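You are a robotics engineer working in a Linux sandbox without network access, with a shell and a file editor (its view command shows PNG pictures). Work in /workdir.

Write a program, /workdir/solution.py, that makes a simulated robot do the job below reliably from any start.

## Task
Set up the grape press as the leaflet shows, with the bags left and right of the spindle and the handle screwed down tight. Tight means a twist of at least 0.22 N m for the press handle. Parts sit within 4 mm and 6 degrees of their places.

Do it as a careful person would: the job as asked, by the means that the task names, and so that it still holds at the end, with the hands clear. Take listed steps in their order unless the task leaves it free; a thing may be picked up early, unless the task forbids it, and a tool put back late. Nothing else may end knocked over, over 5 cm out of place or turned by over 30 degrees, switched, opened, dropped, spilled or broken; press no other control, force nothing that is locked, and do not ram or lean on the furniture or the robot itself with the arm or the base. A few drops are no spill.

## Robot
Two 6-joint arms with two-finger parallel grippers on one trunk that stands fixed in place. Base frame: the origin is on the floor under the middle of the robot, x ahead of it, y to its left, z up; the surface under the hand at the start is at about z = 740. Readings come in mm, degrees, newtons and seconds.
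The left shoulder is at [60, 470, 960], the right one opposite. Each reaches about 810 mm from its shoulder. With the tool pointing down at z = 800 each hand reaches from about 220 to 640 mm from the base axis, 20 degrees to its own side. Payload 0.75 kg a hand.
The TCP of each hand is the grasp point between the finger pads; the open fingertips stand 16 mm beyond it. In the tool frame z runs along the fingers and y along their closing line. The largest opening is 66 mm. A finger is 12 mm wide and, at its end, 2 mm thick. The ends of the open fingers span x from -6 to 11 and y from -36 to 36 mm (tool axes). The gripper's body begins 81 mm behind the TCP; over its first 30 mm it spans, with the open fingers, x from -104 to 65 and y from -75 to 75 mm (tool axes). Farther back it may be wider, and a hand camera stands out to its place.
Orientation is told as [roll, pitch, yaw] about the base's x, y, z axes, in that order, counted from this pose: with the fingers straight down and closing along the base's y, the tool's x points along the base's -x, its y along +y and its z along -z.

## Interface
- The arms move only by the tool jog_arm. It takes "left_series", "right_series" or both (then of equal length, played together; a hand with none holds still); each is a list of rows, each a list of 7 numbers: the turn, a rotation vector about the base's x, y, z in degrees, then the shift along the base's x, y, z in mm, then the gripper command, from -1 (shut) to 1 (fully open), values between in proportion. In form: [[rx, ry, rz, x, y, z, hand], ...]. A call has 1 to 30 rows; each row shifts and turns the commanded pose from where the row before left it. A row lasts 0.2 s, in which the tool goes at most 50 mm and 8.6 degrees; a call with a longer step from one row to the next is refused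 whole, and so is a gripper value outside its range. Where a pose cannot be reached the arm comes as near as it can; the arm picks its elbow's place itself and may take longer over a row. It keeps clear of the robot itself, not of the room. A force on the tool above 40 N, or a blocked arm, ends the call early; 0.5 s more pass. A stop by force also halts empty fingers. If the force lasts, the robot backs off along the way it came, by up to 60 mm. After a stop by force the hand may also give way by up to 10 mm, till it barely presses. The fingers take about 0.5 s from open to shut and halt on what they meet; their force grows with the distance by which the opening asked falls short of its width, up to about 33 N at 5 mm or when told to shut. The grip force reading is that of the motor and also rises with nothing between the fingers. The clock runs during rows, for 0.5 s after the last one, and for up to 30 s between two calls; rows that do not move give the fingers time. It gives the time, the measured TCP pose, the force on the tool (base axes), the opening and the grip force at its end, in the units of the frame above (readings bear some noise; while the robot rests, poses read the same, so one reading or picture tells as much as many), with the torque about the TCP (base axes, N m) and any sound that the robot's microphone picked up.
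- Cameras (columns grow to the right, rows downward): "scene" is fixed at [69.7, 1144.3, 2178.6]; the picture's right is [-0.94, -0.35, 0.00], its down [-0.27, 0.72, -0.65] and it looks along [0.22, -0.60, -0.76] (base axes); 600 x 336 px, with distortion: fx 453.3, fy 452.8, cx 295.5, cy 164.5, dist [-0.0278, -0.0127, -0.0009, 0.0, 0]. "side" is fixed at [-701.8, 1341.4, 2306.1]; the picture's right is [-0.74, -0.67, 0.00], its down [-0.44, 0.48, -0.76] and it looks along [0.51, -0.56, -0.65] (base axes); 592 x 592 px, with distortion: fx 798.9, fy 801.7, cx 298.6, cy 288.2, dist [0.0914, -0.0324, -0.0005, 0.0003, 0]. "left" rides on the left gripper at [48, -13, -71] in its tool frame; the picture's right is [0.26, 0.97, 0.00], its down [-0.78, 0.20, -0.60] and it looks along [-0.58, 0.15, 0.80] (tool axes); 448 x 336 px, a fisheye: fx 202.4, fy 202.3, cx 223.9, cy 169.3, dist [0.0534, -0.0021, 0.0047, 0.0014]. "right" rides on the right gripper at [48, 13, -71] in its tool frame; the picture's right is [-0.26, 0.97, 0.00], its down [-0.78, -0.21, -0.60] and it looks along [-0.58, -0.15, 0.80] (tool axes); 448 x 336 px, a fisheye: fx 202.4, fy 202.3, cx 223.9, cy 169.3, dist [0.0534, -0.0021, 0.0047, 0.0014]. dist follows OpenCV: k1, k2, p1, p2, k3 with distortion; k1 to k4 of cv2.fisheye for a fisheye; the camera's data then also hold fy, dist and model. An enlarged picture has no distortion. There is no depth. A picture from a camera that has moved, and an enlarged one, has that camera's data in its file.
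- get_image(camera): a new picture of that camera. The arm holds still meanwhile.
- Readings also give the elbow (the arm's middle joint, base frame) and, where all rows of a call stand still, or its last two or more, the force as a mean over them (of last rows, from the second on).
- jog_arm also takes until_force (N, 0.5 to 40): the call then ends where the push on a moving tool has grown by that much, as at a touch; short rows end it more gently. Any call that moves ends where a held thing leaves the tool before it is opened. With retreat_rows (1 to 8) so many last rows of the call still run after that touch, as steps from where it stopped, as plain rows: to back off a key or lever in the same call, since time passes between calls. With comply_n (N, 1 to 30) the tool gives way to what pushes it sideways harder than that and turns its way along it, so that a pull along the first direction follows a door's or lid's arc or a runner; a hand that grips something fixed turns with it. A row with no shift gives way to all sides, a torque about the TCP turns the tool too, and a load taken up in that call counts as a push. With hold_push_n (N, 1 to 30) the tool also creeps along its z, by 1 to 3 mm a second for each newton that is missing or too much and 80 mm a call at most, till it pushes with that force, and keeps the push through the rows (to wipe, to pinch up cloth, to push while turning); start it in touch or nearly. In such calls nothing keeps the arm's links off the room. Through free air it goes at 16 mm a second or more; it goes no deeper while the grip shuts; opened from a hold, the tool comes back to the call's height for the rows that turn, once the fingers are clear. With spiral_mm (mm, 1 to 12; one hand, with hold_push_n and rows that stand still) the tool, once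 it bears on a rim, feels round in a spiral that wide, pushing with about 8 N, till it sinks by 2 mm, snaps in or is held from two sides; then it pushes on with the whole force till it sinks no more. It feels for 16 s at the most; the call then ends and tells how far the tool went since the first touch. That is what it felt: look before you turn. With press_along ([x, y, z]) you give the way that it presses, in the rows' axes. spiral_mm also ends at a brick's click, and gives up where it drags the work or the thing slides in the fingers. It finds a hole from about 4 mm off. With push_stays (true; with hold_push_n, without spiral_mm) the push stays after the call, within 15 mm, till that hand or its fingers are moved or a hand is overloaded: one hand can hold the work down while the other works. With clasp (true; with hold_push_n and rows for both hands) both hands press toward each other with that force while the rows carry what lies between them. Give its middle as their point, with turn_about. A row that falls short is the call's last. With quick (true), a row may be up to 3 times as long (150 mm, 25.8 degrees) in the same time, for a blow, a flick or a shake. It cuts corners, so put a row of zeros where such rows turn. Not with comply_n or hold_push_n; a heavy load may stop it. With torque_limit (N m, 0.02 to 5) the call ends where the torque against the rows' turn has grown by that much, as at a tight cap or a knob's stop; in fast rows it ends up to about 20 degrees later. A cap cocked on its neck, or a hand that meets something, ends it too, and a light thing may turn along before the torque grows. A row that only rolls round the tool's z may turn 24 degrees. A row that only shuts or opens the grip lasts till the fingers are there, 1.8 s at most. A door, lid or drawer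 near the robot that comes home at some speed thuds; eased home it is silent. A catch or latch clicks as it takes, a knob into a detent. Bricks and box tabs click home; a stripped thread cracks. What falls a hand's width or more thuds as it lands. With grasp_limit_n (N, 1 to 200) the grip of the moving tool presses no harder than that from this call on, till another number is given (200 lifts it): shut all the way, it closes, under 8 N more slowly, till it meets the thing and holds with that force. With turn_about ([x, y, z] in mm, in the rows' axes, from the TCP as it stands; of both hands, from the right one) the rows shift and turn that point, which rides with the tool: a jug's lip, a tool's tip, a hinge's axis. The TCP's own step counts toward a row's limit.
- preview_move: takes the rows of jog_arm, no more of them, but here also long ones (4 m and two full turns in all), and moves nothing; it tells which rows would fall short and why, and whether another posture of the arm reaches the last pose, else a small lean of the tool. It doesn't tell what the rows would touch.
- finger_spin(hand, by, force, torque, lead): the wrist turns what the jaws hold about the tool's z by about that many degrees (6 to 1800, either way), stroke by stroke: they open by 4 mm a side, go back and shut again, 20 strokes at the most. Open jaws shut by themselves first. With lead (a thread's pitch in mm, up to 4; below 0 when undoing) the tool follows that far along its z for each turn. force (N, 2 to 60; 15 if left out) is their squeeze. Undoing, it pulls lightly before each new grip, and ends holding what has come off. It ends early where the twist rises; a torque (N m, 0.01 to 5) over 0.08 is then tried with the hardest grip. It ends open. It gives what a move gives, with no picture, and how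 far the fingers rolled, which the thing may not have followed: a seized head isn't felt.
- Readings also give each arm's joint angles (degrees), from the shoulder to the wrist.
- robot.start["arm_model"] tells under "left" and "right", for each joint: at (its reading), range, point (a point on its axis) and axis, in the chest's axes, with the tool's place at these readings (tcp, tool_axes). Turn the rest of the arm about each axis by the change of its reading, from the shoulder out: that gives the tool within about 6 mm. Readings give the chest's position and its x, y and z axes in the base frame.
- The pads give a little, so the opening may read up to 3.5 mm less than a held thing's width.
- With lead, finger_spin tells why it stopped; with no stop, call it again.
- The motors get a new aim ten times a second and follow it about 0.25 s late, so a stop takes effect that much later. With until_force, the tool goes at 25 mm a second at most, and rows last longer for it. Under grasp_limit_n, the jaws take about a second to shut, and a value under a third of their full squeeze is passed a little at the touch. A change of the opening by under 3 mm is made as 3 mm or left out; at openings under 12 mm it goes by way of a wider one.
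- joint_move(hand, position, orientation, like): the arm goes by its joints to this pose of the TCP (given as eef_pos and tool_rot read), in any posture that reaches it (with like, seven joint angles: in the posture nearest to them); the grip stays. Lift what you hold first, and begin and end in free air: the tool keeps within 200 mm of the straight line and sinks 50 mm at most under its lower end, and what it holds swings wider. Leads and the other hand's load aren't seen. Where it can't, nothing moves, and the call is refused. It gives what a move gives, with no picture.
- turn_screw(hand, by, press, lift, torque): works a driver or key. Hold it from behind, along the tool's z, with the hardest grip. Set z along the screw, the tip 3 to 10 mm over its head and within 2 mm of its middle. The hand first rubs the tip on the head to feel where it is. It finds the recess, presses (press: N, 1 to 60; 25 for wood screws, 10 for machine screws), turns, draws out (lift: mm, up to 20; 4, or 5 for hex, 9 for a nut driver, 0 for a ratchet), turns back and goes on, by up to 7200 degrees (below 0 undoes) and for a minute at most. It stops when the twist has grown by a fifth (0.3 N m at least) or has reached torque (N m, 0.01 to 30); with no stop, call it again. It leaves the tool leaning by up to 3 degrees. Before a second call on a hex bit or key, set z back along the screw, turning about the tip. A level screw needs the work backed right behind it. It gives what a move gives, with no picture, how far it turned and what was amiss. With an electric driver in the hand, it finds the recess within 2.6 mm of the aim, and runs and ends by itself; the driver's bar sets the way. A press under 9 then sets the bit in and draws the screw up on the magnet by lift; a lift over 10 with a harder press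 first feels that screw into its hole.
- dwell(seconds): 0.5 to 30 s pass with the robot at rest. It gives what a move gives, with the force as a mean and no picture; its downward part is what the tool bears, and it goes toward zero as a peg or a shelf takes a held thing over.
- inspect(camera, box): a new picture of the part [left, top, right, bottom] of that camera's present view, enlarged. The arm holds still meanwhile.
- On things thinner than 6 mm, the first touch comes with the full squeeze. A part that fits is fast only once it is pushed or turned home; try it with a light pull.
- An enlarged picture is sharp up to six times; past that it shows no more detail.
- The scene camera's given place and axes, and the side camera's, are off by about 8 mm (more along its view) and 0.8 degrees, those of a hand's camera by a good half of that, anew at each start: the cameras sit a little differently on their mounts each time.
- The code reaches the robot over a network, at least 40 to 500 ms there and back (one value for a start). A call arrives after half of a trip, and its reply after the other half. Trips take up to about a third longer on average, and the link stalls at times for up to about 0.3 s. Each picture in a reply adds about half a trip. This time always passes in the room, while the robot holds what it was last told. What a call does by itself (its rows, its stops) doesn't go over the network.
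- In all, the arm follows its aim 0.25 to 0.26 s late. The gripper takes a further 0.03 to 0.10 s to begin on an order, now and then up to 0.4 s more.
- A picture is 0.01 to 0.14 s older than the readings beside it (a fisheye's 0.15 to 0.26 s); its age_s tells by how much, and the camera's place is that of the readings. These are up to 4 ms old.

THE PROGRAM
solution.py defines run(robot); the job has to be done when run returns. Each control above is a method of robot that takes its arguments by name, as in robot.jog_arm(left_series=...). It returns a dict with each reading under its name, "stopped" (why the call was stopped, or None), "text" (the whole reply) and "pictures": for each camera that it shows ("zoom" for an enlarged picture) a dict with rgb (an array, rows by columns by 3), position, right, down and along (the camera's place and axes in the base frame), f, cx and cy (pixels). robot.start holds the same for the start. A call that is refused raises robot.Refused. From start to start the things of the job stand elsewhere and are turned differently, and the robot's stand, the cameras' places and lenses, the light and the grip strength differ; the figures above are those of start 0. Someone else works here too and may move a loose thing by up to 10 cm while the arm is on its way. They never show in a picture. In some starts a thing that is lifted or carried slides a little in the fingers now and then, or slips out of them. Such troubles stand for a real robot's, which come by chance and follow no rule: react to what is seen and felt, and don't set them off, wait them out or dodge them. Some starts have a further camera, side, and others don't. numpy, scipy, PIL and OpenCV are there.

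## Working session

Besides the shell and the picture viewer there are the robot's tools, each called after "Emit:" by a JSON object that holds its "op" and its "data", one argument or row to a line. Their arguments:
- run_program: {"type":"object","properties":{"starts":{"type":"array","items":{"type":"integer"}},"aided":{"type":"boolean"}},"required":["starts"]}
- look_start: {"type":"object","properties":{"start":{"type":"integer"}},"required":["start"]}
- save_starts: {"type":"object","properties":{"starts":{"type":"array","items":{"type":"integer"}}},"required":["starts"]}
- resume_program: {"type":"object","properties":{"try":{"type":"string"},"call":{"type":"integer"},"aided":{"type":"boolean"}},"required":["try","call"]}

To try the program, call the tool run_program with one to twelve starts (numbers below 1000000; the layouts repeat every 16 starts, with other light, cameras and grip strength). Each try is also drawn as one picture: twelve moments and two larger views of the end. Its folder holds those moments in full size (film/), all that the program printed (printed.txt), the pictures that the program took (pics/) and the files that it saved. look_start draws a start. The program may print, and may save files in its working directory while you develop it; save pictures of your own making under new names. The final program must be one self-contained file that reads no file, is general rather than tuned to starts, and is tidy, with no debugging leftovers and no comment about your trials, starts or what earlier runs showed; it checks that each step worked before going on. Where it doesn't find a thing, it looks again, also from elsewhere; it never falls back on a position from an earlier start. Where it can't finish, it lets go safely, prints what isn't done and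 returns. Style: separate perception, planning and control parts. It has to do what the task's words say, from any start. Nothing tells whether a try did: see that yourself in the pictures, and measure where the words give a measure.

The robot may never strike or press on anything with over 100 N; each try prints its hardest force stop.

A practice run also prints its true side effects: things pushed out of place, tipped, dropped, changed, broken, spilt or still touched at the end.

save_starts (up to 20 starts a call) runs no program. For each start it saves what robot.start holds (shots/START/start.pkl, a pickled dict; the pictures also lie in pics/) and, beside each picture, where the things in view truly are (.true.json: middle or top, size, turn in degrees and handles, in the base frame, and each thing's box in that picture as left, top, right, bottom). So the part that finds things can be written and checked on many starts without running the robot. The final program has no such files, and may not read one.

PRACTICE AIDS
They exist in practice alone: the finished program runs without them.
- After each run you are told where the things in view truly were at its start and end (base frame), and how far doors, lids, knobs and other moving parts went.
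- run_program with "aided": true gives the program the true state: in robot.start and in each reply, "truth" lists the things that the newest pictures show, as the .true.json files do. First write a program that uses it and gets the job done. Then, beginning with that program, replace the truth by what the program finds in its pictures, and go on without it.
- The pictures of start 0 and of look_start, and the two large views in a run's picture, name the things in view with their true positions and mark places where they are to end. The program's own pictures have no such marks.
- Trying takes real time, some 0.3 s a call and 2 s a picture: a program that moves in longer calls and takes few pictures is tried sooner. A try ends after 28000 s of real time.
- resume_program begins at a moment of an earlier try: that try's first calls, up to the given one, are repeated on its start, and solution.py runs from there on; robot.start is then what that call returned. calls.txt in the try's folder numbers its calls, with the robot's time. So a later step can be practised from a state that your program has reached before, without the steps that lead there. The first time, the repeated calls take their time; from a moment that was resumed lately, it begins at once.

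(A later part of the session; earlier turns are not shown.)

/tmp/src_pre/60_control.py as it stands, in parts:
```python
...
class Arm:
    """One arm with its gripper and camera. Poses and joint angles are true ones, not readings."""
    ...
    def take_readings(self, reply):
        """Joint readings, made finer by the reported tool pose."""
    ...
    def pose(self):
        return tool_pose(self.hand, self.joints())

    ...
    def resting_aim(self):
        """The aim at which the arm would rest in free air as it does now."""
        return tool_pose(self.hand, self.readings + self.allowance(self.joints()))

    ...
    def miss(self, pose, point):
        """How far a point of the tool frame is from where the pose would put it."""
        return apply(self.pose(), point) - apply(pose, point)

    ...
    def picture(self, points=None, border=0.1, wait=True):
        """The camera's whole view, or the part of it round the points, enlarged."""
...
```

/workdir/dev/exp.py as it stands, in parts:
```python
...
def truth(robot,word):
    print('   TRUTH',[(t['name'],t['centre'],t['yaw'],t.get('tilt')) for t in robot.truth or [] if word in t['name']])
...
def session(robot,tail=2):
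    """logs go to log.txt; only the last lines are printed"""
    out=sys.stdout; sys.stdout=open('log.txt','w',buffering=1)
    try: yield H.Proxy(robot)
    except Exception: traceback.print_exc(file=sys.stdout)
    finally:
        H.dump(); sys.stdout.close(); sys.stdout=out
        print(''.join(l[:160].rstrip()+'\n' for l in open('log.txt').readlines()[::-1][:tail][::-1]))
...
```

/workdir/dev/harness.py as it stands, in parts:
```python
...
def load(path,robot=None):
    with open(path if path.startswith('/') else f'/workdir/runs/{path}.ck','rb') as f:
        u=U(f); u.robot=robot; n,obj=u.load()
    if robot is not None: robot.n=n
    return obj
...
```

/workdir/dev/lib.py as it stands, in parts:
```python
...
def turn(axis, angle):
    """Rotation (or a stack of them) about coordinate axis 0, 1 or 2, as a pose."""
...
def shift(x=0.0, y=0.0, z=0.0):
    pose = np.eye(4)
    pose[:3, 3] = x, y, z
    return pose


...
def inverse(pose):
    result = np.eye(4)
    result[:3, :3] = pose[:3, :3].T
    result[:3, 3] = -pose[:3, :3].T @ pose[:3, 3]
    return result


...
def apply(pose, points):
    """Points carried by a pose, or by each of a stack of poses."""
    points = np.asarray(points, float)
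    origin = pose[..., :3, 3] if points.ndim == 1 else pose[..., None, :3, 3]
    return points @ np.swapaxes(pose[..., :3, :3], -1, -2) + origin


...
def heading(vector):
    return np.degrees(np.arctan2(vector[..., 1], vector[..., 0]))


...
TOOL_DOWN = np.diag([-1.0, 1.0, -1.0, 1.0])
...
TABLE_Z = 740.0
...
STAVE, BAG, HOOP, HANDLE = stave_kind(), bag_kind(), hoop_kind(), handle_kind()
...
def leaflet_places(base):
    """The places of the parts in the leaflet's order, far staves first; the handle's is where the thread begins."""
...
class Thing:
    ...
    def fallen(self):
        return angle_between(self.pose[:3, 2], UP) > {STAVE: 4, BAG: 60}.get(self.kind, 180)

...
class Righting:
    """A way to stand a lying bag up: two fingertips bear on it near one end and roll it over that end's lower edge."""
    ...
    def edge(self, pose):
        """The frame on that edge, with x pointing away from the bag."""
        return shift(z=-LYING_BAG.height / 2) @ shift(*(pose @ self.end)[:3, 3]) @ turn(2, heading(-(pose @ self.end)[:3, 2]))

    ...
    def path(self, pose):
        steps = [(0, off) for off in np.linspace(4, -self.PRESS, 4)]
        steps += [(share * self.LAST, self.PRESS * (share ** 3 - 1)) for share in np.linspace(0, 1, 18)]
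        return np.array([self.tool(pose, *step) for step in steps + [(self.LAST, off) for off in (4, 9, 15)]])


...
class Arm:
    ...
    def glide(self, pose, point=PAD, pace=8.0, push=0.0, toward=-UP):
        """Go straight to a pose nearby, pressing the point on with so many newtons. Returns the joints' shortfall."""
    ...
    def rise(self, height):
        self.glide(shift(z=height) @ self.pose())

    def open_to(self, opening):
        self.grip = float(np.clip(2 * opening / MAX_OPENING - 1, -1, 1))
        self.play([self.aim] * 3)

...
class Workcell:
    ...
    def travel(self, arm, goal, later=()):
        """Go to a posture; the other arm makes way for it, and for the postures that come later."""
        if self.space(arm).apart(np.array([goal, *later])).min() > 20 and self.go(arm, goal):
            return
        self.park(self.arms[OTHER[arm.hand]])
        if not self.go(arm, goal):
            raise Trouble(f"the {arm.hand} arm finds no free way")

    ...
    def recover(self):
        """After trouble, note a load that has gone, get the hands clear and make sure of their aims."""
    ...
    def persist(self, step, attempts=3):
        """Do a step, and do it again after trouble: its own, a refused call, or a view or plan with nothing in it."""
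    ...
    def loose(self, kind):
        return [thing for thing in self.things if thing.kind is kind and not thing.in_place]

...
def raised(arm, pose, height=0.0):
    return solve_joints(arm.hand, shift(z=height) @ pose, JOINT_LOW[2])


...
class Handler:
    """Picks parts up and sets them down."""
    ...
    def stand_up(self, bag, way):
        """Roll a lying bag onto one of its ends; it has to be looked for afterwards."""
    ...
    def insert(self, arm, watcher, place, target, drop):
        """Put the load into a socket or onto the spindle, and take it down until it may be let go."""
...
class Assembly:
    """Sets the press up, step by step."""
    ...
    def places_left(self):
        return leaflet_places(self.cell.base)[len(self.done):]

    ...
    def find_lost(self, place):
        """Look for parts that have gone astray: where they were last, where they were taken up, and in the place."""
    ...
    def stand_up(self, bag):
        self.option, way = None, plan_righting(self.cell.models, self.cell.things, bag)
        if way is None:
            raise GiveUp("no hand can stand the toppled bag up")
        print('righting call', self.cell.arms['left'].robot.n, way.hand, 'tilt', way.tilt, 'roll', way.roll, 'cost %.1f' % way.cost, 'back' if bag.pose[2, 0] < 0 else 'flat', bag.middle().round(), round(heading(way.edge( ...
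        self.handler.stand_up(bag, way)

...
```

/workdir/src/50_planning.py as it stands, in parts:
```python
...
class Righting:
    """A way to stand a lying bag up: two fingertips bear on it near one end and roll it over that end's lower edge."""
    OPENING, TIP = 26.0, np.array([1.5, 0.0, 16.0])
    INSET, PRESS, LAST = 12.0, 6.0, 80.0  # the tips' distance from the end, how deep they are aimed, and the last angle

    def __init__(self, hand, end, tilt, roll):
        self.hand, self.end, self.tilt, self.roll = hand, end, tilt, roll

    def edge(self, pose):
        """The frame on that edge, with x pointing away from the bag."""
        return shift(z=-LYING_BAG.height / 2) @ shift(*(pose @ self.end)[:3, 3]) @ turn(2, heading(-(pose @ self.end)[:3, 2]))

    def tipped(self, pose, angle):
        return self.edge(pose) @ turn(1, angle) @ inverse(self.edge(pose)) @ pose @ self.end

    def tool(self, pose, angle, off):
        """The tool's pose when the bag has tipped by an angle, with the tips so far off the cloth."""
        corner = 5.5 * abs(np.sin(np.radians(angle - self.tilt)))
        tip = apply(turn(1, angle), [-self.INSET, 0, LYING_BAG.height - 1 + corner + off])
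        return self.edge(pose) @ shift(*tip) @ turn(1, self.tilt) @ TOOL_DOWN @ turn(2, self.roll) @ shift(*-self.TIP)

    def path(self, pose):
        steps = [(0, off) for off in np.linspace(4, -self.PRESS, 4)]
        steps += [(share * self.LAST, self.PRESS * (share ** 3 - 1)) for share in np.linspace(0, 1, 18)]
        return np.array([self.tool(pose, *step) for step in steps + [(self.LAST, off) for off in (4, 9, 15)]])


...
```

View /workdir/runs/047_start175/film.png

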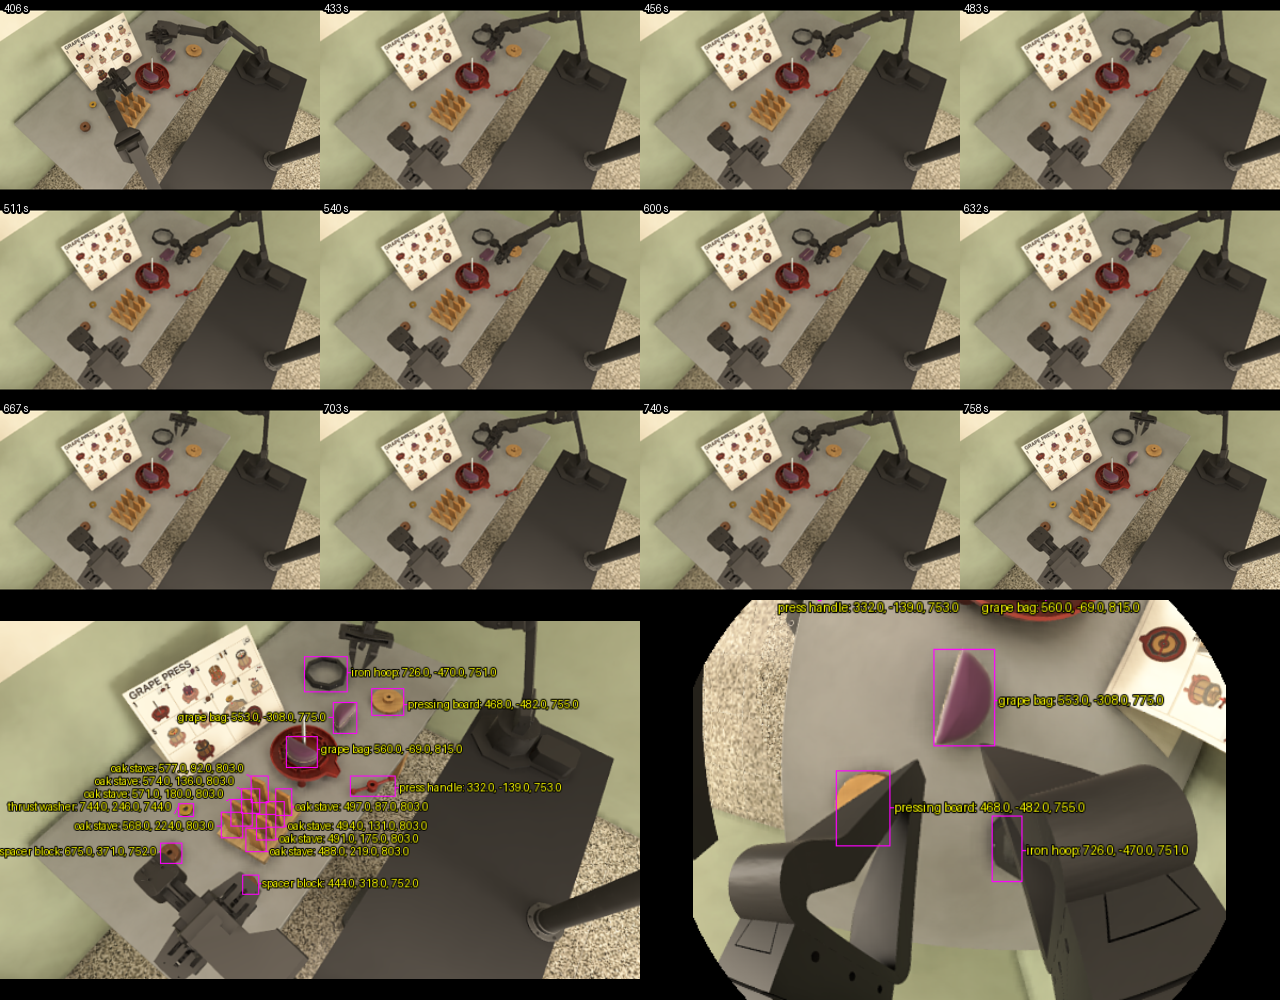

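```bash
cd /workdir; cat > solution.py <<'E'
import sys; sys.path.insert(0,'/workdir/dev')
from exp import *
def run(robot):
    H.CAP[0]=time.time()-H.T0+300
    with session(robot,tail=30) as robot:
        c=H.load('045_start175/survey',robot); a=Assembly(c)
        for arm in c.arms.values():
            arm.robot.n=260; arm.take_readings(robot.start); arm.aim=arm.resting_aim(); arm.synchronised=False; arm.trim[:]=0
            arm.grip=2*arm.opening/66-1
        bags=sorted(c.loose(BAG),key=lambda t:t.pose[0,3])
        bags[0].pose=leaflet_places(c.base)[0].pose; bags[0].in_place=True; a.done=[bags[0]]
        b=bags[1]; b.pose=shift(610,-290,TABLE_Z); b.lost=True
        Righting.PRESS=10.0
        tr=Arm.trace
        def trace(self,poses):
            for part in np.array_split(poses,7):
                tr(self,part); self.picture(wait=False)
                t=[t for t in robot.truth if 'bag' in t['name']][-1]
                print('part',self.miss(part[-1],Righting.TIP).round(1),t['centre'],t['tilt'])
        c.recover(); a.find_lost(a.places_left()[0]); Arm.trace=trace
        a.stand_up(b)
E
grep -n "def settle" -A26 src/60_control.py; grep -n "def aims_through" -A14 src/60_control.py;  grep -n "def play" -A32 src/60_control.py
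```

```text
223:    def settle(self, pose, point, tolerance, rise_tolerance=3.0, tries=4):
224-        """Glide and trim until a point of the tool frame is within the tolerances, sideways and in height."""
225-        for attempt in range(tries + 3):
226-            shortfall, miss = self.glide(pose, point), self.miss(pose, point)
227-            size, aside = np.linalg.norm(miss), np.hypot(*miss[:2])
228-            if abs(miss[2]) > 5: print('      far', attempt, miss.round(1), shortfall.round(2), self.direction, self.trim.round(2), self.force)  # DEV
229-            if miss[2] > rise_tolerance and self.force[2] > 16:
230-                break
231-            self.trim = np.clip(self.trim + (min(0.7, 5 / size) if size > 2.5 else 0.4) * shortfall, -2, 2)
232-            if aside < tolerance + 0.08 * attempt and abs(miss[2]) < rise_tolerance:
233-                return
234-            if attempt + 1 >= tries and aside < tolerance + 4 and abs(miss[2]) < rise_tolerance + 3:
235-                return
236-        self.trim = np.zeros(6)
237-        self.rise(1)
238-        raise Blocked(f"the {self.hand} hand is held up by something")
239-
240-    def hold_load_at(self, pose, tolerance, rise_tolerance=3.0, tries=4):
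241-        self.settle(pose @ inverse(self.load.pose), self.load.pose[:3, 3], tolerance, rise_tolerance, tries)
242-
243-    def trace(self, poses):
244-        """Pass through the poses, one to a row."""
245-        self.play(self.aims_through(solve_joints(self.hand, np.array(poses), JOINT_LOW[2] - 4)))
246-
247-    def rise(self, height):
248-        self.glide(shift(z=height) @ self.pose())
249-
156:    def aims_through(self, postures, extra=0.0, still_shoulder=False):
157-        """One aim for each posture, such that the soft joints end up there, and the last one once more."""
158-        if np.abs(np.diff([self.joints(), *postures], axis=0)).max() > 45:
159-            raise Trouble(f"the {self.hand} wrist would have to swing round")
160-        aims, last = [], self.joints()
161-        shoulder = solve_joints(self.hand, self.aim)[1]
162-        for joints in postures:
163-            moving = np.abs(joints - last) > self.DEAD_BAND
164-            self.direction = np.where(moving, np.sign(joints - last), self.direction)
165-            last = np.where(moving, joints, last)
166-            aim = self.model.readings(joints) + self.allowance(joints) + self.trim + extra
167-            aim[1:3] = shoulder if still_shoulder else min(aim[1], JOINT_HIGH[1] + 0.9), max(aim[2], 15.0)
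168-            aims.append(tool_pose(self.hand, aim))
169-        return aims + aims[-1:]
170-
113:    def play(self, aims):
114-        """Take the commanded pose through the aims, with one row for each where the step is short enough."""
115-        path = self.rows_for(aims)
116-        for first in range(0, len(path), 30):
117-            part = path[first:first + 30]
118-            reply = self.robot.jog_arm(**self.series(part))
119-            self.take_readings(reply)
120-            self.aim = reported_tool(reply, self.hand) if reply["stopped"] else part[-1]
121-            if reply["stopped"]:
122-                raise Trouble(f"the {self.hand} arm {reply['stopped']}")
123-            if self.astray() > 50:
124-                self.aim = self.resting_aim()
125-                raise Trouble(f"the {self.hand} arm does not follow its aim")
126-
127-    def wait(self, seconds):
128-        self.take_readings(self.robot.dwell(seconds=seconds))
129-
130-    def regain_aim(self, rise):
131-        """Rise clear of what the hand may touch. If it is far from where it should be, reckon its aim anew."""
132-        self.trim, self.synchronised = np.zeros(6), False
133-        postures = [solve_joints(self.hand, shift(z=height) @ self.pose(), min(JOINT_LOW[2], self.joints()[2]))
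134-                    for height in np.linspace(0, rise, 6)[1:]]
135-        aims = self.aims_through(postures) if rise else [self.aim]
136-        self.take_readings(self.robot.jog_arm(**self.series(self.rows_for(aims))))
137-        self.aim = aims[-1]
138-        print('   regain', self.hand, rise, 'astray', round(self.astray(), 1))  # DEV
139-        if self.astray() > 25:
140-            self.aim = self.resting_aim()
141-
142-    def synchronise(self):
143-        """In free air, give the robot the aim as an absolute pose."""
144-        angles = Rotation.from_matrix((self.aim @ TOOL_DOWN)[:3, :3]).as_euler("xyz", degrees=True)
145-        before = self.pose()  # DEV
```

Emit:
{"op": "resume_program", "data": {
  "try": "045_start175",
  "call": 260,
  "aided": true
}}

```text
start 175: the program ran to its end; ended at 460 s after 42 calls; force stops 0; side effects: none; picture: runs/048_start175/film.png
truly, at the start (base frame, mm): oak stave middle [488.0, 219.0, 803.0], turned -86.0 degrees; oak stave middle [491.0, 175.0, 803.0], turned -86.0 degrees; oak stave middle [494.0, 131.0, 803.0], turned -86.0 degrees; oak stave middle [497.0, 87.0, 803.0], turned -86.0 degrees; oak stave middle [568.0, 224.0, 803.0], turned -86.0 degrees; oak stave middle [571.0, 180.0, 803.0], turned -86.0 degrees; oak stave middle [574.0, 136.0, 803.0], turned -86.0 degrees; oak stave middle [577.0, 92.0, 803.0], turned -86.0 degrees; iron hoop middle [726.0, -470.0, 751.0], turned 20.0 degrees; grape bag middle [442.0, -331.0, 775.0], turned -130.0 degrees; grape bag middle [658.0, -293.0, 775.0], turned -139.0 degrees; pressing board middle [468.0, -482.0, 755.0], turned -132.0 degrees; spacer block middle [444.0, 318.0, 752.0], turned 116.0 degrees; spacer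 block middle [675.0, 371.0, 752.0], turned -12.0 degrees; thrust washer middle [744.0, 246.0, 744.0], turned 151.0 degrees; press handle middle [332.0, -139.0, 753.0], turned -123.0 degrees
truly, at the end (base frame, mm): oak stave middle [488.0, 219.0, 803.0], turned -86.0 degrees; oak stave middle [491.0, 175.0, 803.0], turned -86.0 degrees; oak stave middle [494.0, 131.0, 803.0], turned -86.0 degrees; oak stave middle [497.0, 87.0, 803.0], turned -86.0 degrees; oak stave middle [568.0, 224.0, 803.0], turned -86.0 degrees; oak stave middle [571.0, 180.0, 803.0], turned -86.0 degrees; oak stave middle [574.0, 136.0, 803.0], turned -86.0 degrees; oak stave middle [577.0, 92.0, 803.0], turned -86.0 degrees; iron hoop middle [726.0, -470.0, 751.0], turned 20.0 degrees; grape bag middle [560.0, -69.0, 815.0], turned 91.0 degrees; grape bag middle [583.0, -315.0, 763.0], turned 178.0 degrees; pressing board middle [468.0, -482.0, 755.0], turned -132.0 degrees; spacer block middle [444.0, 318.0, 752.0], turned 116.0 degrees; spacer block middle [675.0, 371.0, 752.0], turned -12.0 degrees; thrust washer middle [744.0, 246.0, 744.0], turned 151.0 degrees; press handle middle [332.0, -139.0, 753.0], turned -123.0 degrees
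   regain left 0 astray 0.4
   regain right 0 astray 0.4
   sync left [-0.1 -0.5 -0.1  0.8 -0.   2.8]
   sync right [ 0.  -0.1  0.   0.2 -0.1  2.3]
   again bag share 0.90 n 236 d [  1.4 -25.3  21.5] [-125.9    2.2  125.8] err None doubt [1.6 1.5 0.4 0.5 0.5 1. ]
righting call 274 right tilt 16 roll 180 cost 0.3 back [ 576. -314.  763.] 178
   rivals [(np.float64(0.79), np.int64(206)), (np.float64(0.28), np.int64(86))]
   close bag share 0.79 n 206 d [-0.7 -1.1 -3.2] [-1.1  2.8 -0.8] err [-5.3  1.5 -1.4 90. ] doubt [0.7 0.4 0.6 0.3 0.2 0.4]
   rivals [(np.float64(0.82), np.int64(205)), (np.float64(0.3), np.int64(90))]
   close bag share 0.82 n 205 d [ 0.2 -0.1 -0. ] [-0.4 -0.1 -0.4] err [-5.1  1.7 -1.5 90. ] doubt [0.7 0.4 0.6 0.3 0.2 0.3]
part [2.  0.4 9.8] [582.0, -315.0, 763.0] 90
part [ 5.3 -0.2  9.1] [580.0, -315.0, 766.0] 97
part [ 2.3 -0.6  3.9] [583.0, -315.0, 763.0] 90
part [-0.8 -0.5 -1.9] [583.0, -315.0, 763.0] 90
part [-0.4 -1.3 -2. ] [583.0, -315.0, 763.0] 90
part [-1.9 -2.1 -1.9] [583.0, -315.0, 763.0] 90
part [-1.2 -1.4 -1. ] [583.0, -315.0, 763.0] 90
wall 68 cpu 4 MB 132 {'dwell': (5, 6), 'jog_arm': (22, 43), 'joint_move': (2, 2), 'preview_move': (3, 2), 'get_image': (8, 11), 'inspect': (2, 3)}
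```

```bash
cd /workdir; sed -i 's/Righting.PRESS=10.0/Righting.PRESS=17.0/; s/np.array_split(poses,7)/np.array_split(poses,12)/; s/t\[.centre.\],t\[.tilt.\])/t["centre"],t["tilt"],self.force.round(1),(inverse(b0)@self.pose()@shift(*Righting.TIP))[:3,3].round(1))/; s/^            for part in/            b0=Righting("right",np.eye(4),0,0).edge(b.pose)\n            for part in/' solution.py; cat solution.py | tail -10
```

```text
        Righting.PRESS=17.0
        tr=Arm.trace
        def trace(self,poses):
            b0=Righting("right",np.eye(4),0,0).edge(b.pose)
            for part in np.array_split(poses,12):
                tr(self,part); self.picture(wait=False)
                t=[t for t in robot.truth if 'bag' in t['name']][-1]
                print('part',self.miss(part[-1],Righting.TIP).round(1),t["centre"],t["tilt"],self.force.round(1),(inverse(b0)@self.pose()@shift(*Righting.TIP))[:3,3].round(1))
        c.recover(); a.find_lost(a.places_left()[0]); Arm.trace=trace
        a.stand_up(b)
```

Emit:
{"op": "resume_program", "data": {
  "try": "045_start175",
  "call": 260,
  "aided": true
}}

```text
start 175: the program ran to its end; ended at 447 s after 29 calls; force stops 0; side effects: gp bag2 is still touched; picture: runs/049_start175/film.png
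truly, at the start (base frame, mm): oak stave middle [488.0, 219.0, 803.0], turned -86.0 degrees; oak stave middle [491.0, 175.0, 803.0], turned -86.0 degrees; oak stave middle [494.0, 131.0, 803.0], turned -86.0 degrees; oak stave middle [497.0, 87.0, 803.0], turned -86.0 degrees; oak stave middle [568.0, 224.0, 803.0], turned -86.0 degrees; oak stave middle [571.0, 180.0, 803.0], turned -86.0 degrees; oak stave middle [574.0, 136.0, 803.0], turned -86.0 degrees; oak stave middle [577.0, 92.0, 803.0], turned -86.0 degrees; iron hoop middle [726.0, -470.0, 751.0], turned 20.0 degrees; grape bag middle [442.0, -331.0, 775.0], turned -130.0 degrees; grape bag middle [658.0, -293.0, 775.0], turned -139.0 degrees; pressing board middle [468.0, -482.0, 755.0], turned -132.0 degrees; spacer block middle [444.0, 318.0, 752.0], turned 116.0 degrees; spacer block middle [675.0, 371.0, 752.0], turned -12.0 degrees; thrust washer middle [744.0, 246.0, 744.0], turned 151.0 degrees; press handle middle [332.0, -139.0, 753.0], turned -123.0 degrees
truly, at the end (base frame, mm): oak stave middle [488.0, 219.0, 803.0], turned -86.0 degrees; oak stave middle [491.0, 175.0, 803.0], turned -86.0 degrees; oak stave middle [494.0, 131.0, 803.0], turned -86.0 degrees; oak stave middle [497.0, 87.0, 803.0], turned -86.0 degrees; oak stave middle [568.0, 224.0, 803.0], turned -86.0 degrees; oak stave middle [571.0, 180.0, 803.0], turned -86.0 degrees; oak stave middle [574.0, 136.0, 803.0], turned -86.0 degrees; oak stave middle [577.0, 92.0, 803.0], turned -86.0 degrees; iron hoop middle [726.0, -470.0, 751.0], turned 20.0 degrees; grape bag middle [560.0, -69.0, 815.0], turned 91.0 degrees; grape bag middle [584.0, -315.0, 763.0], turned -89.0 degrees; pressing board middle [468.0, -482.0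, 755.0], turned -132.0 degrees; spacer block middle [444.0, 318.0, 752.0], turned 116.0 degrees; spacer block middle [675.0, 371.0, 752.0], turned -12.0 degrees; thrust washer middle [744.0, 246.0, 744.0], turned 151.0 degrees; press handle middle [332.0, -139.0, 753.0], turned -123.0 degrees
   regain left 0 astray 0.4
   regain right 0 astray 0.4
   sync left [-0.1 -0.4 -0.1  0.8  0.   2.4]
   sync right [ 0.1 -0.2  0.   0.6  0.2  3.3]
   again bag share 0.87 n 226 d [  1.1 -25.5  21.4] [-125.8    2.1  125.9] err None doubt [1.6 1.4 0.4 0.5 0.5 1. ]
righting call 274 right tilt 16 roll 180 cost 0.3 back [ 576. -314.  763.] 178
   rivals [(np.float64(0.78), np.int64(203)), (np.float64(0.29), np.int64(89))]
   close bag share 0.78 n 203 d [-0.5 -0.9 -3.3] [-1.2  2.7 -0.8] err [-5.4  1.6 -1.6 90. ] doubt [0.8 0.4 0.6 0.3 0.2 0.4]
   rivals [(np.float64(0.82), np.int64(199)), (np.float64(0.29), np.int64(87))]
   close bag share 0.82 n 199 d [ 0.1 -0.3  0.1] [-0.1 -0.1 -0.3] err [-5.2  1.4 -1.5 90. ] doubt [0.7 0.4 0.6 0.3 0.2 0.3]
Traceback (most recent call last):
  File "/workdir/dev/exp.py", line 10, in session
    try: yield H.Proxy(robot)
         ^^^^^^^^^^^^^^^^^^^^
  File "solution.py", line 22, in run
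    a.stand_up(b)
    ~~~~~~~~~~^^^
  File "/workdir/dev/lib.py", line 2343, in stand_up
    self.handler.stand_up(bag, way)
    ~~~~~~~~~~~~~~~~~~~~~^^^^^^^^^^
  File "/workdir/dev/lib.py", line 2014, in stand_up
    arm.trace(way.path(bag.pose))
    ~~~~~~~~~^^^^^^^^^^^^^^^^^^^^
  File "solution.py", line 20, in trace
    print('part',self.miss(part[-1],Righting.TIP).round(1),t["centre"],t["tilt"],self.force.round(1),(inverse(b0)@self.pose()@shift(*Righting.TIP))[:3,3].round(
                                                                                 ^^^^^^^^^^^^^^^^
AttributeError: 'list' object has no attribute 'round'. Did you mean: 'count'?
wall 47 cpu 4 MB 132 {'dwell': (5, 6), 'jog_arm': (15, 30), 'joint_move': (2, 2), 'preview_move': (3, 1), 'get_image': (2, 3), 'inspect': (2, 3)}
```

```bash
cd /workdir; sed -i 's/self.force.round(1)/self.force/' solution.py
```

```text
(no output)
```

Emit:
{"op": "resume_program", "data": {
  "try": "045_start175",
  "call": 260,
  "aided": true
}}

```text
start 175: the program ran to its end; ended at 464 s after 52 calls; force stops 0; side effects: none; picture: runs/050_start175/film.png
truly, at the start (base frame, mm): oak stave middle [488.0, 219.0, 803.0], turned -86.0 degrees; oak stave middle [491.0, 175.0, 803.0], turned -86.0 degrees; oak stave middle [494.0, 131.0, 803.0], turned -86.0 degrees; oak stave middle [497.0, 87.0, 803.0], turned -86.0 degrees; oak stave middle [568.0, 224.0, 803.0], turned -86.0 degrees; oak stave middle [571.0, 180.0, 803.0], turned -86.0 degrees; oak stave middle [574.0, 136.0, 803.0], turned -86.0 degrees; oak stave middle [577.0, 92.0, 803.0], turned -86.0 degrees; iron hoop middle [726.0, -470.0, 751.0], turned 20.0 degrees; grape bag middle [442.0, -331.0, 775.0],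 turned -130.0 degrees; grape bag middle [658.0, -293.0, 775.0], turned -139.0 degrees; pressing board middle [468.0, -482.0, 755.0], turned -132.0 degrees; spacer block middle [444.0, 318.0, 752.0], turned 116.0 degrees; spacer block middle [675.0, 371.0, 752.0], turned -12.0 degrees; thrust washer middle [744.0, 246.0, 744.0], turned 151.0 degrees; press handle middle [332.0, -139.0, 753.0], turned -123.0 degrees
truly, at the end (base frame, mm): oak stave middle [488.0, 219.0, 803.0], turned -86.0 degrees; oak stave middle [491.0, 175.0, 803.0], turned -86.0 degrees; oak stave middle [494.0, 131.0, 803.0], turned -86.0 degrees; oak stave middle [497.0, 87.0, 803.0], turned -86.0 degrees; oak stave middle [568.0, 224.0, 803.0], turned -86.0 degrees; oak stave middle [571.0, 180.0, 803.0], turned -86.0 degrees; oak stave middle [574.0, 136.0, 803.0], turned -86.0 degrees; oak stave middle [577.0, 92.0, 803.0], turned -86.0 degrees; iron hoop middle [726.0, -470.0, 751.0], turned 20.0 degrees; grape bag middle [560.0, -69.0, 815.0], turned 91.0 degrees; grape bag middle [536.0, -311.0, 775.0], turned -4.0 degrees; pressing board middle [468.0, -482.0, 755.0], turned -132.0 degrees; spacer block middle [444.0, 318.0, 752.0], turned 116.0 degrees; spacer block middle [675.0, 371.0, 752.0], turned -12.0 degrees; thrust washer middle [744.0, 246.0, 744.0], turned 151.0 degrees; press handle middle [332.0, -139.0, 753.0], turned -123.0 degrees
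   regain left 0 astray 0.4
   regain right 0 astray 0.4
   sync left [-0.1 -0.5 -0.1  0.8 -0.   2.8]
   sync right [ 0.  -0.   0.   0.1 -0.1  1.2]
   again bag share 0.86 n 225 d [  1.3 -25.4  21.5] [-125.7    2.   125.9] err None doubt [1.6 1.4 0.4 0.5 0.5 1. ]
righting call 274 right tilt 16 roll 180 cost 0.3 back [ 576. -314.  763.] 178
   rivals [(np.float64(0.8), np.int64(209)), (np.float64(0.26), np.int64(80))]
   close bag share 0.80 n 209 d [-0.5 -1.  -3.1] [-1.4  2.7 -0.9] err [-5.1  1.5 -1.5 90. ] doubt [0.7 0.4 0.6 0.3 0.2 0.4]
   rivals [(np.float64(0.84), np.int64(208)), (np.float64(0.3), np.int64(89))]
   close bag share 0.84 n 208 d [ 2.2 -1.5 -2.1] [-0.6 -0.8 -0.6] err [-2.9  0.4 -4.2 90. ] doubt [0.7 0.4 0.6 0.2 0.2 0.3]
part [ 2.9 -0.  13.7] [583.0, -315.0, 763.0] 90 [-9.7, -2.9, 22.0] [-55.1   0.2  52.4]
part [ 5.   0.7 20.4] [585.0, -314.0, 763.0] 90 [-13.7, -4.4, 29.3] [-53.    1.   52.1]
part [ 9.7  0.8 20.4] [585.0, -314.0, 763.0] 90 [3.4, 2.0, 12.0] [-53.2   1.5  52.8]
part [12.1  0.5 19.5] [584.0, -314.0, 764.0] 93 [8.3, 1.4, 10.7] [-55.8   1.4  52.6]
part [ 9.5  0.3 17.1] [579.0, -314.0, 768.0] 104 [5.0, 1.2, 10.6] [-64.1   1.   51.3]
part [ 8.7  0.3 15.1] [575.0, -314.0, 770.0] 113 [9.8, 2.7, 5.4] [-71.3   0.9  49.8]
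part [10.5  0.1 15.3] [571.0, -314.0, 773.0] 120 [6.4, 2.0, 7.4] [-76.5   0.8  49.7]
part [ 8.6  0.2 14.5] [563.0, -313.0, 777.0] 132 [4.7, 0.7, 8.1] [-86.1   0.8  47.5]
part [2.1 1.4 7.5] [548.0, -312.0, 779.0] 158 [3.7, 2.5, 1.2] [-101.2    1.6   37.7]
part [-1.  -1.  -0.9] [536.0, -311.0, 775.0] 180 [2.6, 0.0, 3.1] [-113.3   -1.    24.8]
part [-1.1 -1.2 -2.1] [536.0, -311.0, 775.0] 180 [9.8, 4.4, -5.9] [-122.    -1.3   21.3]
part [-1.2 -0.4 -2. ] [536.0, -311.0, 775.0] 180 [8.8, 4.1, -5.9] [-133.    -0.5   23.3]
wall 85 cpu 4 MB 134 {'dwell': (5, 6), 'jog_arm': (27, 52), 'joint_move': (2, 2), 'preview_move': (3, 2), 'get_image': (13, 18), 'inspect': (2, 3)}
```

```bash
cd /workdir; sed -i 's/INSET, PRESS, LAST = 12.0, 6.0, 80.0/INSET, PRESS, LAST = 13.0, 17.0, 80.0/' src/50_planning.py; python3 dev/build.py; cat > solution.py <<'E'
import sys; sys.path.insert(0,'/workdir/dev')
from exp import *
def run(robot):
    H.CAP[0]=time.time()-H.T0+520
    with session(robot,tail=1) as robot:
        c=H.load('045_start175/survey',robot); a=Assembly(c)
        for arm in c.arms.values():
            arm.robot.n=260; arm.take_readings(robot.start); arm.aim=arm.resting_aim(); arm.synchronised=False; arm.trim[:]=0
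            arm.grip=2*arm.opening/66-1
        bags=sorted(c.loose(BAG),key=lambda t:t.pose[0,3])
        bags[0].pose=leaflet_places(c.base)[0].pose; bags[0].in_place=True; a.done=[bags[0]]
        b=bags[1]; b.pose=shift(610,-290,TABLE_Z); b.lost=True
        place=a.places_left()[0]
        c.recover(); a.find_lost(place)
        for i in range(3):
            a.stand_up(b); a.find_lost(place); truth(robot,'bag')
            if not b.fallen(): break
        else: return
        arm=c.arms['right']
        at=lambda x,z: shift(*apply(b.pose,[x,0,z+16]))@turn(2,heading(b.pose[:,0]))@TOOL_DOWN
        c.travel(arm,raised(arm,at(40,130))); arm.open_to(20)
        arm.glide(at(40,60)); arm.glide(at(-40,60),pace=5); arm.rise(80); b.lost=True
        a.find_lost(place); truth(robot,'bag')
        su=Handler.stand_up
        def stand_up(self,bag,way):
            su(self,bag,way); c.arms[way.hand].picture(); truth(robot,'bag')
        Handler.stand_up=stand_up; a.carries=6
        a.done.append(c.persist(a.try_to_install,attempts=4))
        c.persist(a.withdraw)
E
```

```text
(no output)
```

Emit:
{"op": "resume_program", "data": {
  "try": "045_start175",
  "call": 260,
  "aided": true
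}}

```text
start 175: the program ran to its end; ended at 659 s after 170 calls; force stops 3, the hardest at 48 N; side effects: none; picture: runs/051_start175/film.png
truly, at the start (base frame, mm): oak stave middle [488.0, 219.0, 803.0], turned -86.0 degrees; oak stave middle [491.0, 175.0, 803.0], turned -86.0 degrees; oak stave middle [494.0, 131.0, 803.0], turned -86.0 degrees; oak stave middle [497.0, 87.0, 803.0], turned -86.0 degrees; oak stave middle [568.0, 224.0, 803.0], turned -86.0 degrees; oak stave middle [571.0, 180.0, 803.0], turned -86.0 degrees; oak stave middle [574.0, 136.0, 803.0], turned -86.0 degrees; oak stave middle [577.0, 92.0, 803.0], turned -86.0 degrees; iron hoop middle [726.0, -470.0, 751.0], turned 20.0 degrees; grape bag middle [442.0, -331.0, 775.0], turned -130.0 degrees; grape bag middle [658.0, -293.0, 775.0], turned -139.0 degrees; pressing board middle [468.0, -482.0, 755.0], turned -132.0 degrees; spacer block middle [444.0, 318.0, 752.0], turned 116.0 degrees; spacer block middle [675.0, 371.0, 752.0], turned -12.0 degrees; thrust washer middle [744.0, 246.0, 744.0], turned 151.0 degrees; press handle middle [332.0, -139.0, 753.0], turned -123.0 degrees
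truly, at the end (base frame, mm): oak stave middle [488.0, 219.0, 803.0], turned -86.0 degrees; oak stave middle [491.0, 175.0, 803.0], turned -86.0 degrees; oak stave middle [494.0, 131.0, 803.0], turned -86.0 degrees; oak stave middle [497.0, 87.0, 803.0], turned -86.0 degrees; oak stave middle [568.0, 224.0, 803.0], turned -86.0 degrees; oak stave middle [571.0, 180.0, 803.0], turned -86.0 degrees; oak stave middle [574.0, 136.0, 803.0], turned -86.0 degrees; oak stave middle [577.0, 92.0, 803.0], turned -86.0 degrees; iron hoop middle [726.0, -470.0, 751.0], turned 20.0 degrees; grape bag middle [560.0, -69.0, 815.0], turned 91.0 degrees; grape bag middle [489.0, -304.0, 763.0], turned -4.0 degrees; pressing board middle [468.0, -482.0, 755.0], turned -132.0 degrees; spacer block middle [444.0, 318.0, 752.0], turned 116.0 degrees; spacer block middle [675.0, 371.0, 752.0], turned -12.0 degrees; thrust washer middle [744.0, 246.0, 744.0], turned 151.0 degrees; press handle middle [332.0, -139.0, 753.0], turned -123.0 degrees
wall 343 cpu 15 MB 180 {'dwell': (33, 50), 'jog_arm': (86, 230), 'joint_move': (6, 5), 'preview_move': (20, 12), 'get_image': (10, 14), 'inspect': (15, 19)}
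```

```bash
cd /workdir; cut -c1-170 runs/051_start175/log.txt | head -70
```

```text
   regain left 0 astray 0.4
   regain right 0 astray 0.4
   sync left [-0.1 -0.4 -0.1  0.8 -0.   3. ]
   sync right [ 0.1 -0.2  0.1  0.5  0.1  2.9]
   again bag share 0.88 n 230 d [  1.1 -25.3  21.4] [-125.6    2.   126. ] err None doubt [1.6 1.5 0.4 0.5 0.5 1. ]
righting call 274 right tilt 16 roll 180 cost 0.3 back [ 576. -314.  763.] 178
   rivals [(np.float64(0.78), np.int64(205)), (np.float64(0.27), np.int64(84))]
   close bag share 0.78 n 205 d [-0.4 -1.2 -3.4] [-1.3  2.5 -0.8] err [-5.1  1.5 -1.8 90. ] doubt [0.7 0.4 0.6 0.3 0.2 0.3]
   rivals [(np.float64(0.82), np.int64(199)), (np.float64(0.3), np.int64(92))]
   close bag share 0.82 n 199 d [ 2.5 -1.4 -1.7] [-0.5 -1.  -0.5] err [-2.7  0.4 -4.1 90. ] doubt [0.8 0.4 0.6 0.2 0.2 0.3]
   again bag share 0.92 n 240 d [11.2  2.6 -0.2] [-0.  -0.   1.3] err [ -5.4   1.8  -0.2 180. ] doubt [0.4 0.3 0.3 0.2 0.5 0.9]
   TRUTH [('grape bag', [560.0, -69.0, 815.0], 91.0, 0), ('grape bag', [537.0, -311.0, 775.0], -3.0, 180)]
   again bag share 0.70 n 226 d [-89.4   4.3  22.3] [-128.3    7.9 -125.2] err None doubt [1.9 0.8 0.5 0.3 1.1 1.1]
   TRUTH [('grape bag', [560.0, -69.0, 815.0], 91.0, 0), ('grape bag', [480.0, -308.0, 763.0], -3.0, 90)]
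righting call 303 right tilt 8 roll 180 cost 0.4 flat [ 477. -307.  764.] 177
   rivals [(np.float64(0.78), np.int64(238)), (np.float64(0.32), np.int64(83))]
   close bag share 0.78 n 238 d [-1.4  0.4 -1.7] [-0.3 -1.2 -0.8] err [-4.1  1.   0.1 90. ] doubt [1.4 0.4 0.3 0.2 0.7 0.4]
   rivals [(np.float64(0.82), np.int64(240)), (np.float64(0.35), np.int64(80))]
   close bag share 0.82 n 240 d [-0.3 -0.  -0.3] [-0.1 -0.4  0.1] err [-4.4  1.1  0.1 90. ] doubt [1.4 0.4 0.3 0.2 0.7 0.4]
   TRUTH [('grape bag', [560.0, -69.0, 815.0], 91.0, 0), ('grape bag', [482.0, -307.0, 763.0], -3.0, 90)]
   again bag share 0.77 n 176 d [24.1 -0.3 21.4] [ 7.9 88.8 -1.1] err None doubt [1.9 0.9 0.9 0.5 1.1 1.2]
righting call 323 right tilt 8 roll 180 cost 0.4 flat [ 477. -307.  764.] 174
   rivals [(np.float64(0.8), np.int64(241)), (np.float64(0.32), np.int64(81))]
   close bag share 0.80 n 241 d [ 1.5 -0.4 -0.3] [0.  0.8 1.8] err [-3.8  0.9  0.  90. ] doubt [1.4 0.4 0.3 0.2 0.7 0.4]
   rivals [(np.float64(0.79), np.int64(233)), (np.float64(0.32), np.int64(74))]
   close bag share 0.79 n 233 d [-0.4  0.  -0.2] [-0.1  0.   0.1] err [-4.2  1.  -0.1 90. ] doubt [1.4 0.4 0.3 0.2 0.7 0.4]
   STOPPED 335 stopped in row 6 (right hand): the force on the tool passed its limit at 46 N (the readings are from after the stop); the commanded pose is now the measure
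Trouble: the right arm stopped in row 6 (right hand): the force on the tool passed its limit at 46 N (the readings are from after the stop); the commanded pose is now the
   regain left 0 astray 2.1
   regain right 30 astray 7.5
   sync right [ 0.3  0.  -0.  -0.3  1.  -0. ]
   again bag share 0.75 n 253 d [ 0.4  0.4 -3.3] [ 0.3  0.1 -0.1] err [-4.8  1.3 -3.5 90. ] doubt [0.3 0.4 2.6 1.2 1.4 0.2]
righting call 345 right tilt 8 roll 180 cost 0.4 flat [ 478. -306.  763.] 176
   rivals [(np.float64(0.8), np.int64(246)), (np.float64(0.36), np.int64(87))]
   close bag share 0.80 n 246 d [ 0.8  0.2 -0.5] [-0.3  0.  -0.1] err [-4.   1.4 -0.  90. ] doubt [1.4 0.4 0.3 0.2 0.7 0.4]
   rivals [(np.float64(0.78), np.int64(233)), (np.float64(0.31), np.int64(70))]
   close bag share 0.78 n 233 d [-0.5 -0.  -0.2] [-0.3 -0.3  0.1] err [-4.4  1.4 -0.  90. ] doubt [1.4 0.4 0.3 0.2 0.7 0.4]
   STOPPED 358 stopped in row 6 (right hand): the force on the tool passed its limit at 48 N (the readings are from after the stop); the commanded pose is now the measure
Trouble: the right arm stopped in row 6 (right hand): the force on the tool passed its limit at 48 N (the readings are from after the stop); the commanded pose is now the
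   regain left 0 astray 2.1
   regain right 30 astray 6.2
   sync left [-0.1 -0.1 -0.1  0.3  0.2  0. ]
   base check [[-0.3 -0.1 -0.1  0.3 -0.6 -0. ]
 [ 0.   0.   0.1 -0.5  0.6 -0.9]
 [ 0.1  0.1 -0.   0.2 -0.9 -0.3]]
   sync right [ 0.1  0.2 -0.  -0.6  0.2  0.2]
   again bag share 0.71 n 232 d [ 0.6  0.8 -4. ] [ 0.5  0.  -0.1] err [-4.8  1.2 -4.1 90. ] doubt [0.3 0.4 2.7 1.3 1.4 0.2]
righting call 386 right tilt 8 roll 180 cost 0.4 flat [ 479. -305.  763.] 176
   rivals [(np.float64(0.78), np.int64(238)), (np.float64(0.31), np.int64(78))]
   close bag share 0.78 n 238 d [ 0.9 -0.4 -0.4] [-0.4  0.2 -0.2] err [-3.9  0.6 -0.1 90. ] doubt [1.4 0.4 0.3 0.2 0.7 0.4]
   rivals [(np.float64(0.81), np.int64(242)), (np.float64(0.33), np.int64(77))]
   close bag share 0.81 n 242 d [-0.   0.6 -0. ] [-0.2 -0.2  0.1] err [-4.   1.3 -0.  90. ] doubt [1.3 0.4 0.3 0.2 0.7 0.4]
   STOPPED 399 stopped in row 7 (right hand): the force on the tool passed its limit at 41 N (the readings are from after the stop); the commanded pose is now the measure
Trouble: the right arm stopped in row 7 (right hand): the force on the tool passed its limit at 41 N (the readings are from after the stop); the commanded pose is now the
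   regain left 0 astray 1.7
   regain right 30 astray 6.6
   sync right [-0.1 -0.1 -0.   0.2  0.   0.4]
   again bag share 0.76 n 257 d [ 1.3  0.8 -2.8] [ 0.5  0.1 -0.1] err [-5.7  1.  -2.9 90. ] doubt [0.3 0.4 2.6 1.2 1.4 0.2]
righting call 409 right tilt 8 roll 180 cost 0.4 flat [ 481. -304.  763.] 176
   rivals [(np.float64(0.77), np.int64(240)), (np.float64(0.34), np.int64(84))]
   close bag share 0.77 n 240 d [ 1.1 -0.2 -0.2] [-0.5  0.1  0.1] err [-4.5  0.9 -0.  90. ] doubt [1.4 0.4 0.3 0.2 0.7 0.4]
   rivals [(np.float64(0.82), np.int64(240)), (np.float64(0.36), np.int64(80))]
   close bag share 0.82 n 240 d [0.  0.1 0.1] [ 0.1 -0.3  0.2] err [-4.5  1.1  0.3 90. ] doubt [1.4 0.4 0.3 0.2 0.7 0.4]
   TRUTH [('grape bag', [560.0, -69.0, 815.0], 91.0, 0), ('grape bag', [489.0, -304.0, 763.0], -4.0, 90)]
   again bag share 0.73 n 167 d [24.4  0.2 22.1] [ 8.9 90.1 -1.8] err None doubt [1.9 0.9 0.7 0.5 1.1 1.2]
Traceback (most recent call last):
  File "/workdir/dev/exp.py", line 10, in session
    try: yield H.Proxy(robot)
         ^^^^^^^^^^^^^^^^^^^^
  File "solution.py", line 28, in run
```

```bash
cd /workdir; python3 - <<'E'
s=open('solution.py').read()
i=s.index("        su=Handler.stand_up")
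s=s[:i]+'''        tr=Arm.trace
        def trace(self,poses):
            for part in np.array_split(poses,12)[:9]:
                tr(self,part); self.picture(wait=False)
                t=[t for t in robot.truth if 'bag' in t['name']][-1]
                print('part',self.miss(part[-1],Righting.TIP).round(1),t["centre"],t["tilt"],self.force,(inverse(W[-1].edge(b.pose))@self.pose()@shift(*Righting.TIP))[:3,3].round(1),self.opening)
        Arm.trace=trace; su=Handler.stand_up; W=[]
        def stand_up(self,bag,way):
            W.append(way); su(self,bag,way)
        Handler.stand_up=stand_up
        for inset,press,opening in ((13,13,26),(19,13,26),(19,13,14)):
            print('----',inset,press,opening)
            Righting.INSET,Righting.PRESS,Righting.OPENING=inset,press,opening
            try: a.stand_up(b)
            except Trouble as e: print(e); c.recover()
            a.find_lost(place); truth(robot,'bag')
            if not b.fallen(): break
'''
open('solution.py','w').write(s)
E
```

```text
(no output)
```

Emit:
{"op": "resume_program", "data": {
  "try": "045_start175",
  "call": 260,
  "aided": true
}}

```text
start 175: the program ran to its end; ended at 579 s after 147 calls; force stops 0; side effects: none; picture: runs/052_start175/film.png
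truly, at the start (base frame, mm): oak stave middle [488.0, 219.0, 803.0], turned -86.0 degrees; oak stave middle [491.0, 175.0, 803.0], turned -86.0 degrees; oak stave middle [494.0, 131.0, 803.0], turned -86.0 degrees; oak stave middle [497.0, 87.0, 803.0], turned -86.0 degrees; oak stave middle [568.0, 224.0, 803.0], turned -86.0 degrees; oak stave middle [571.0, 180.0, 803.0], turned -86.0 degrees; oak stave middle [574.0, 136.0, 803.0], turned -86.0 degrees; oak stave middle [577.0, 92.0, 803.0], turned -86.0 degrees; iron hoop middle [726.0, -470.0, 751.0], turned 20.0 degrees; grape bag middle [442.0, -331.0, 775.0], turned -130.0 degrees; grape bag middle [658.0, -293.0, 775.0], turned -139.0 degrees; pressing board middle [468.0, -482.0, 755.0], turned -132.0 degrees; spacer block middle [444.0, 318.0, 752.0], turned 116.0 degrees; spacer block middle [675.0, 371.0, 752.0], turned -12.0 degrees; thrust washer middle [744.0, 246.0, 744.0], turned 151.0 degrees; press handle middle [332.0, -139.0, 753.0], turned -123.0 degrees
truly, at the end (base frame, mm): oak stave middle [488.0, 219.0, 803.0], turned -86.0 degrees; oak stave middle [491.0, 175.0, 803.0], turned -86.0 degrees; oak stave middle [494.0, 131.0, 803.0], turned -86.0 degrees; oak stave middle [497.0, 87.0, 803.0], turned -86.0 degrees; oak stave middle [568.0, 224.0, 803.0], turned -86.0 degrees; oak stave middle [571.0, 180.0, 803.0], turned -86.0 degrees; oak stave middle [574.0, 136.0, 803.0], turned -86.0 degrees; oak stave middle [577.0, 92.0, 803.0], turned -86.0 degrees; iron hoop middle [726.0, -470.0, 751.0], turned 20.0 degrees; grape bag middle [560.0, -69.0, 815.0], turned 91.0 degrees; grape bag middle [482.0, -308.0, 763.0], turned -180.0 degrees; pressing board middle [468.0, -482.0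, 755.0], turned -132.0 degrees; spacer block middle [444.0, 318.0, 752.0], turned 116.0 degrees; spacer block middle [675.0, 371.0, 752.0], turned -12.0 degrees; thrust washer middle [744.0, 246.0, 744.0], turned 151.0 degrees; press handle middle [332.0, -139.0, 753.0], turned -123.0 degrees
wall 293 cpu 10 MB 152 {'dwell': (16, 23), 'jog_arm': (76, 196), 'joint_move': (2, 3), 'preview_move': (12, 9), 'get_image': (33, 45), 'inspect': (8, 10)}
```

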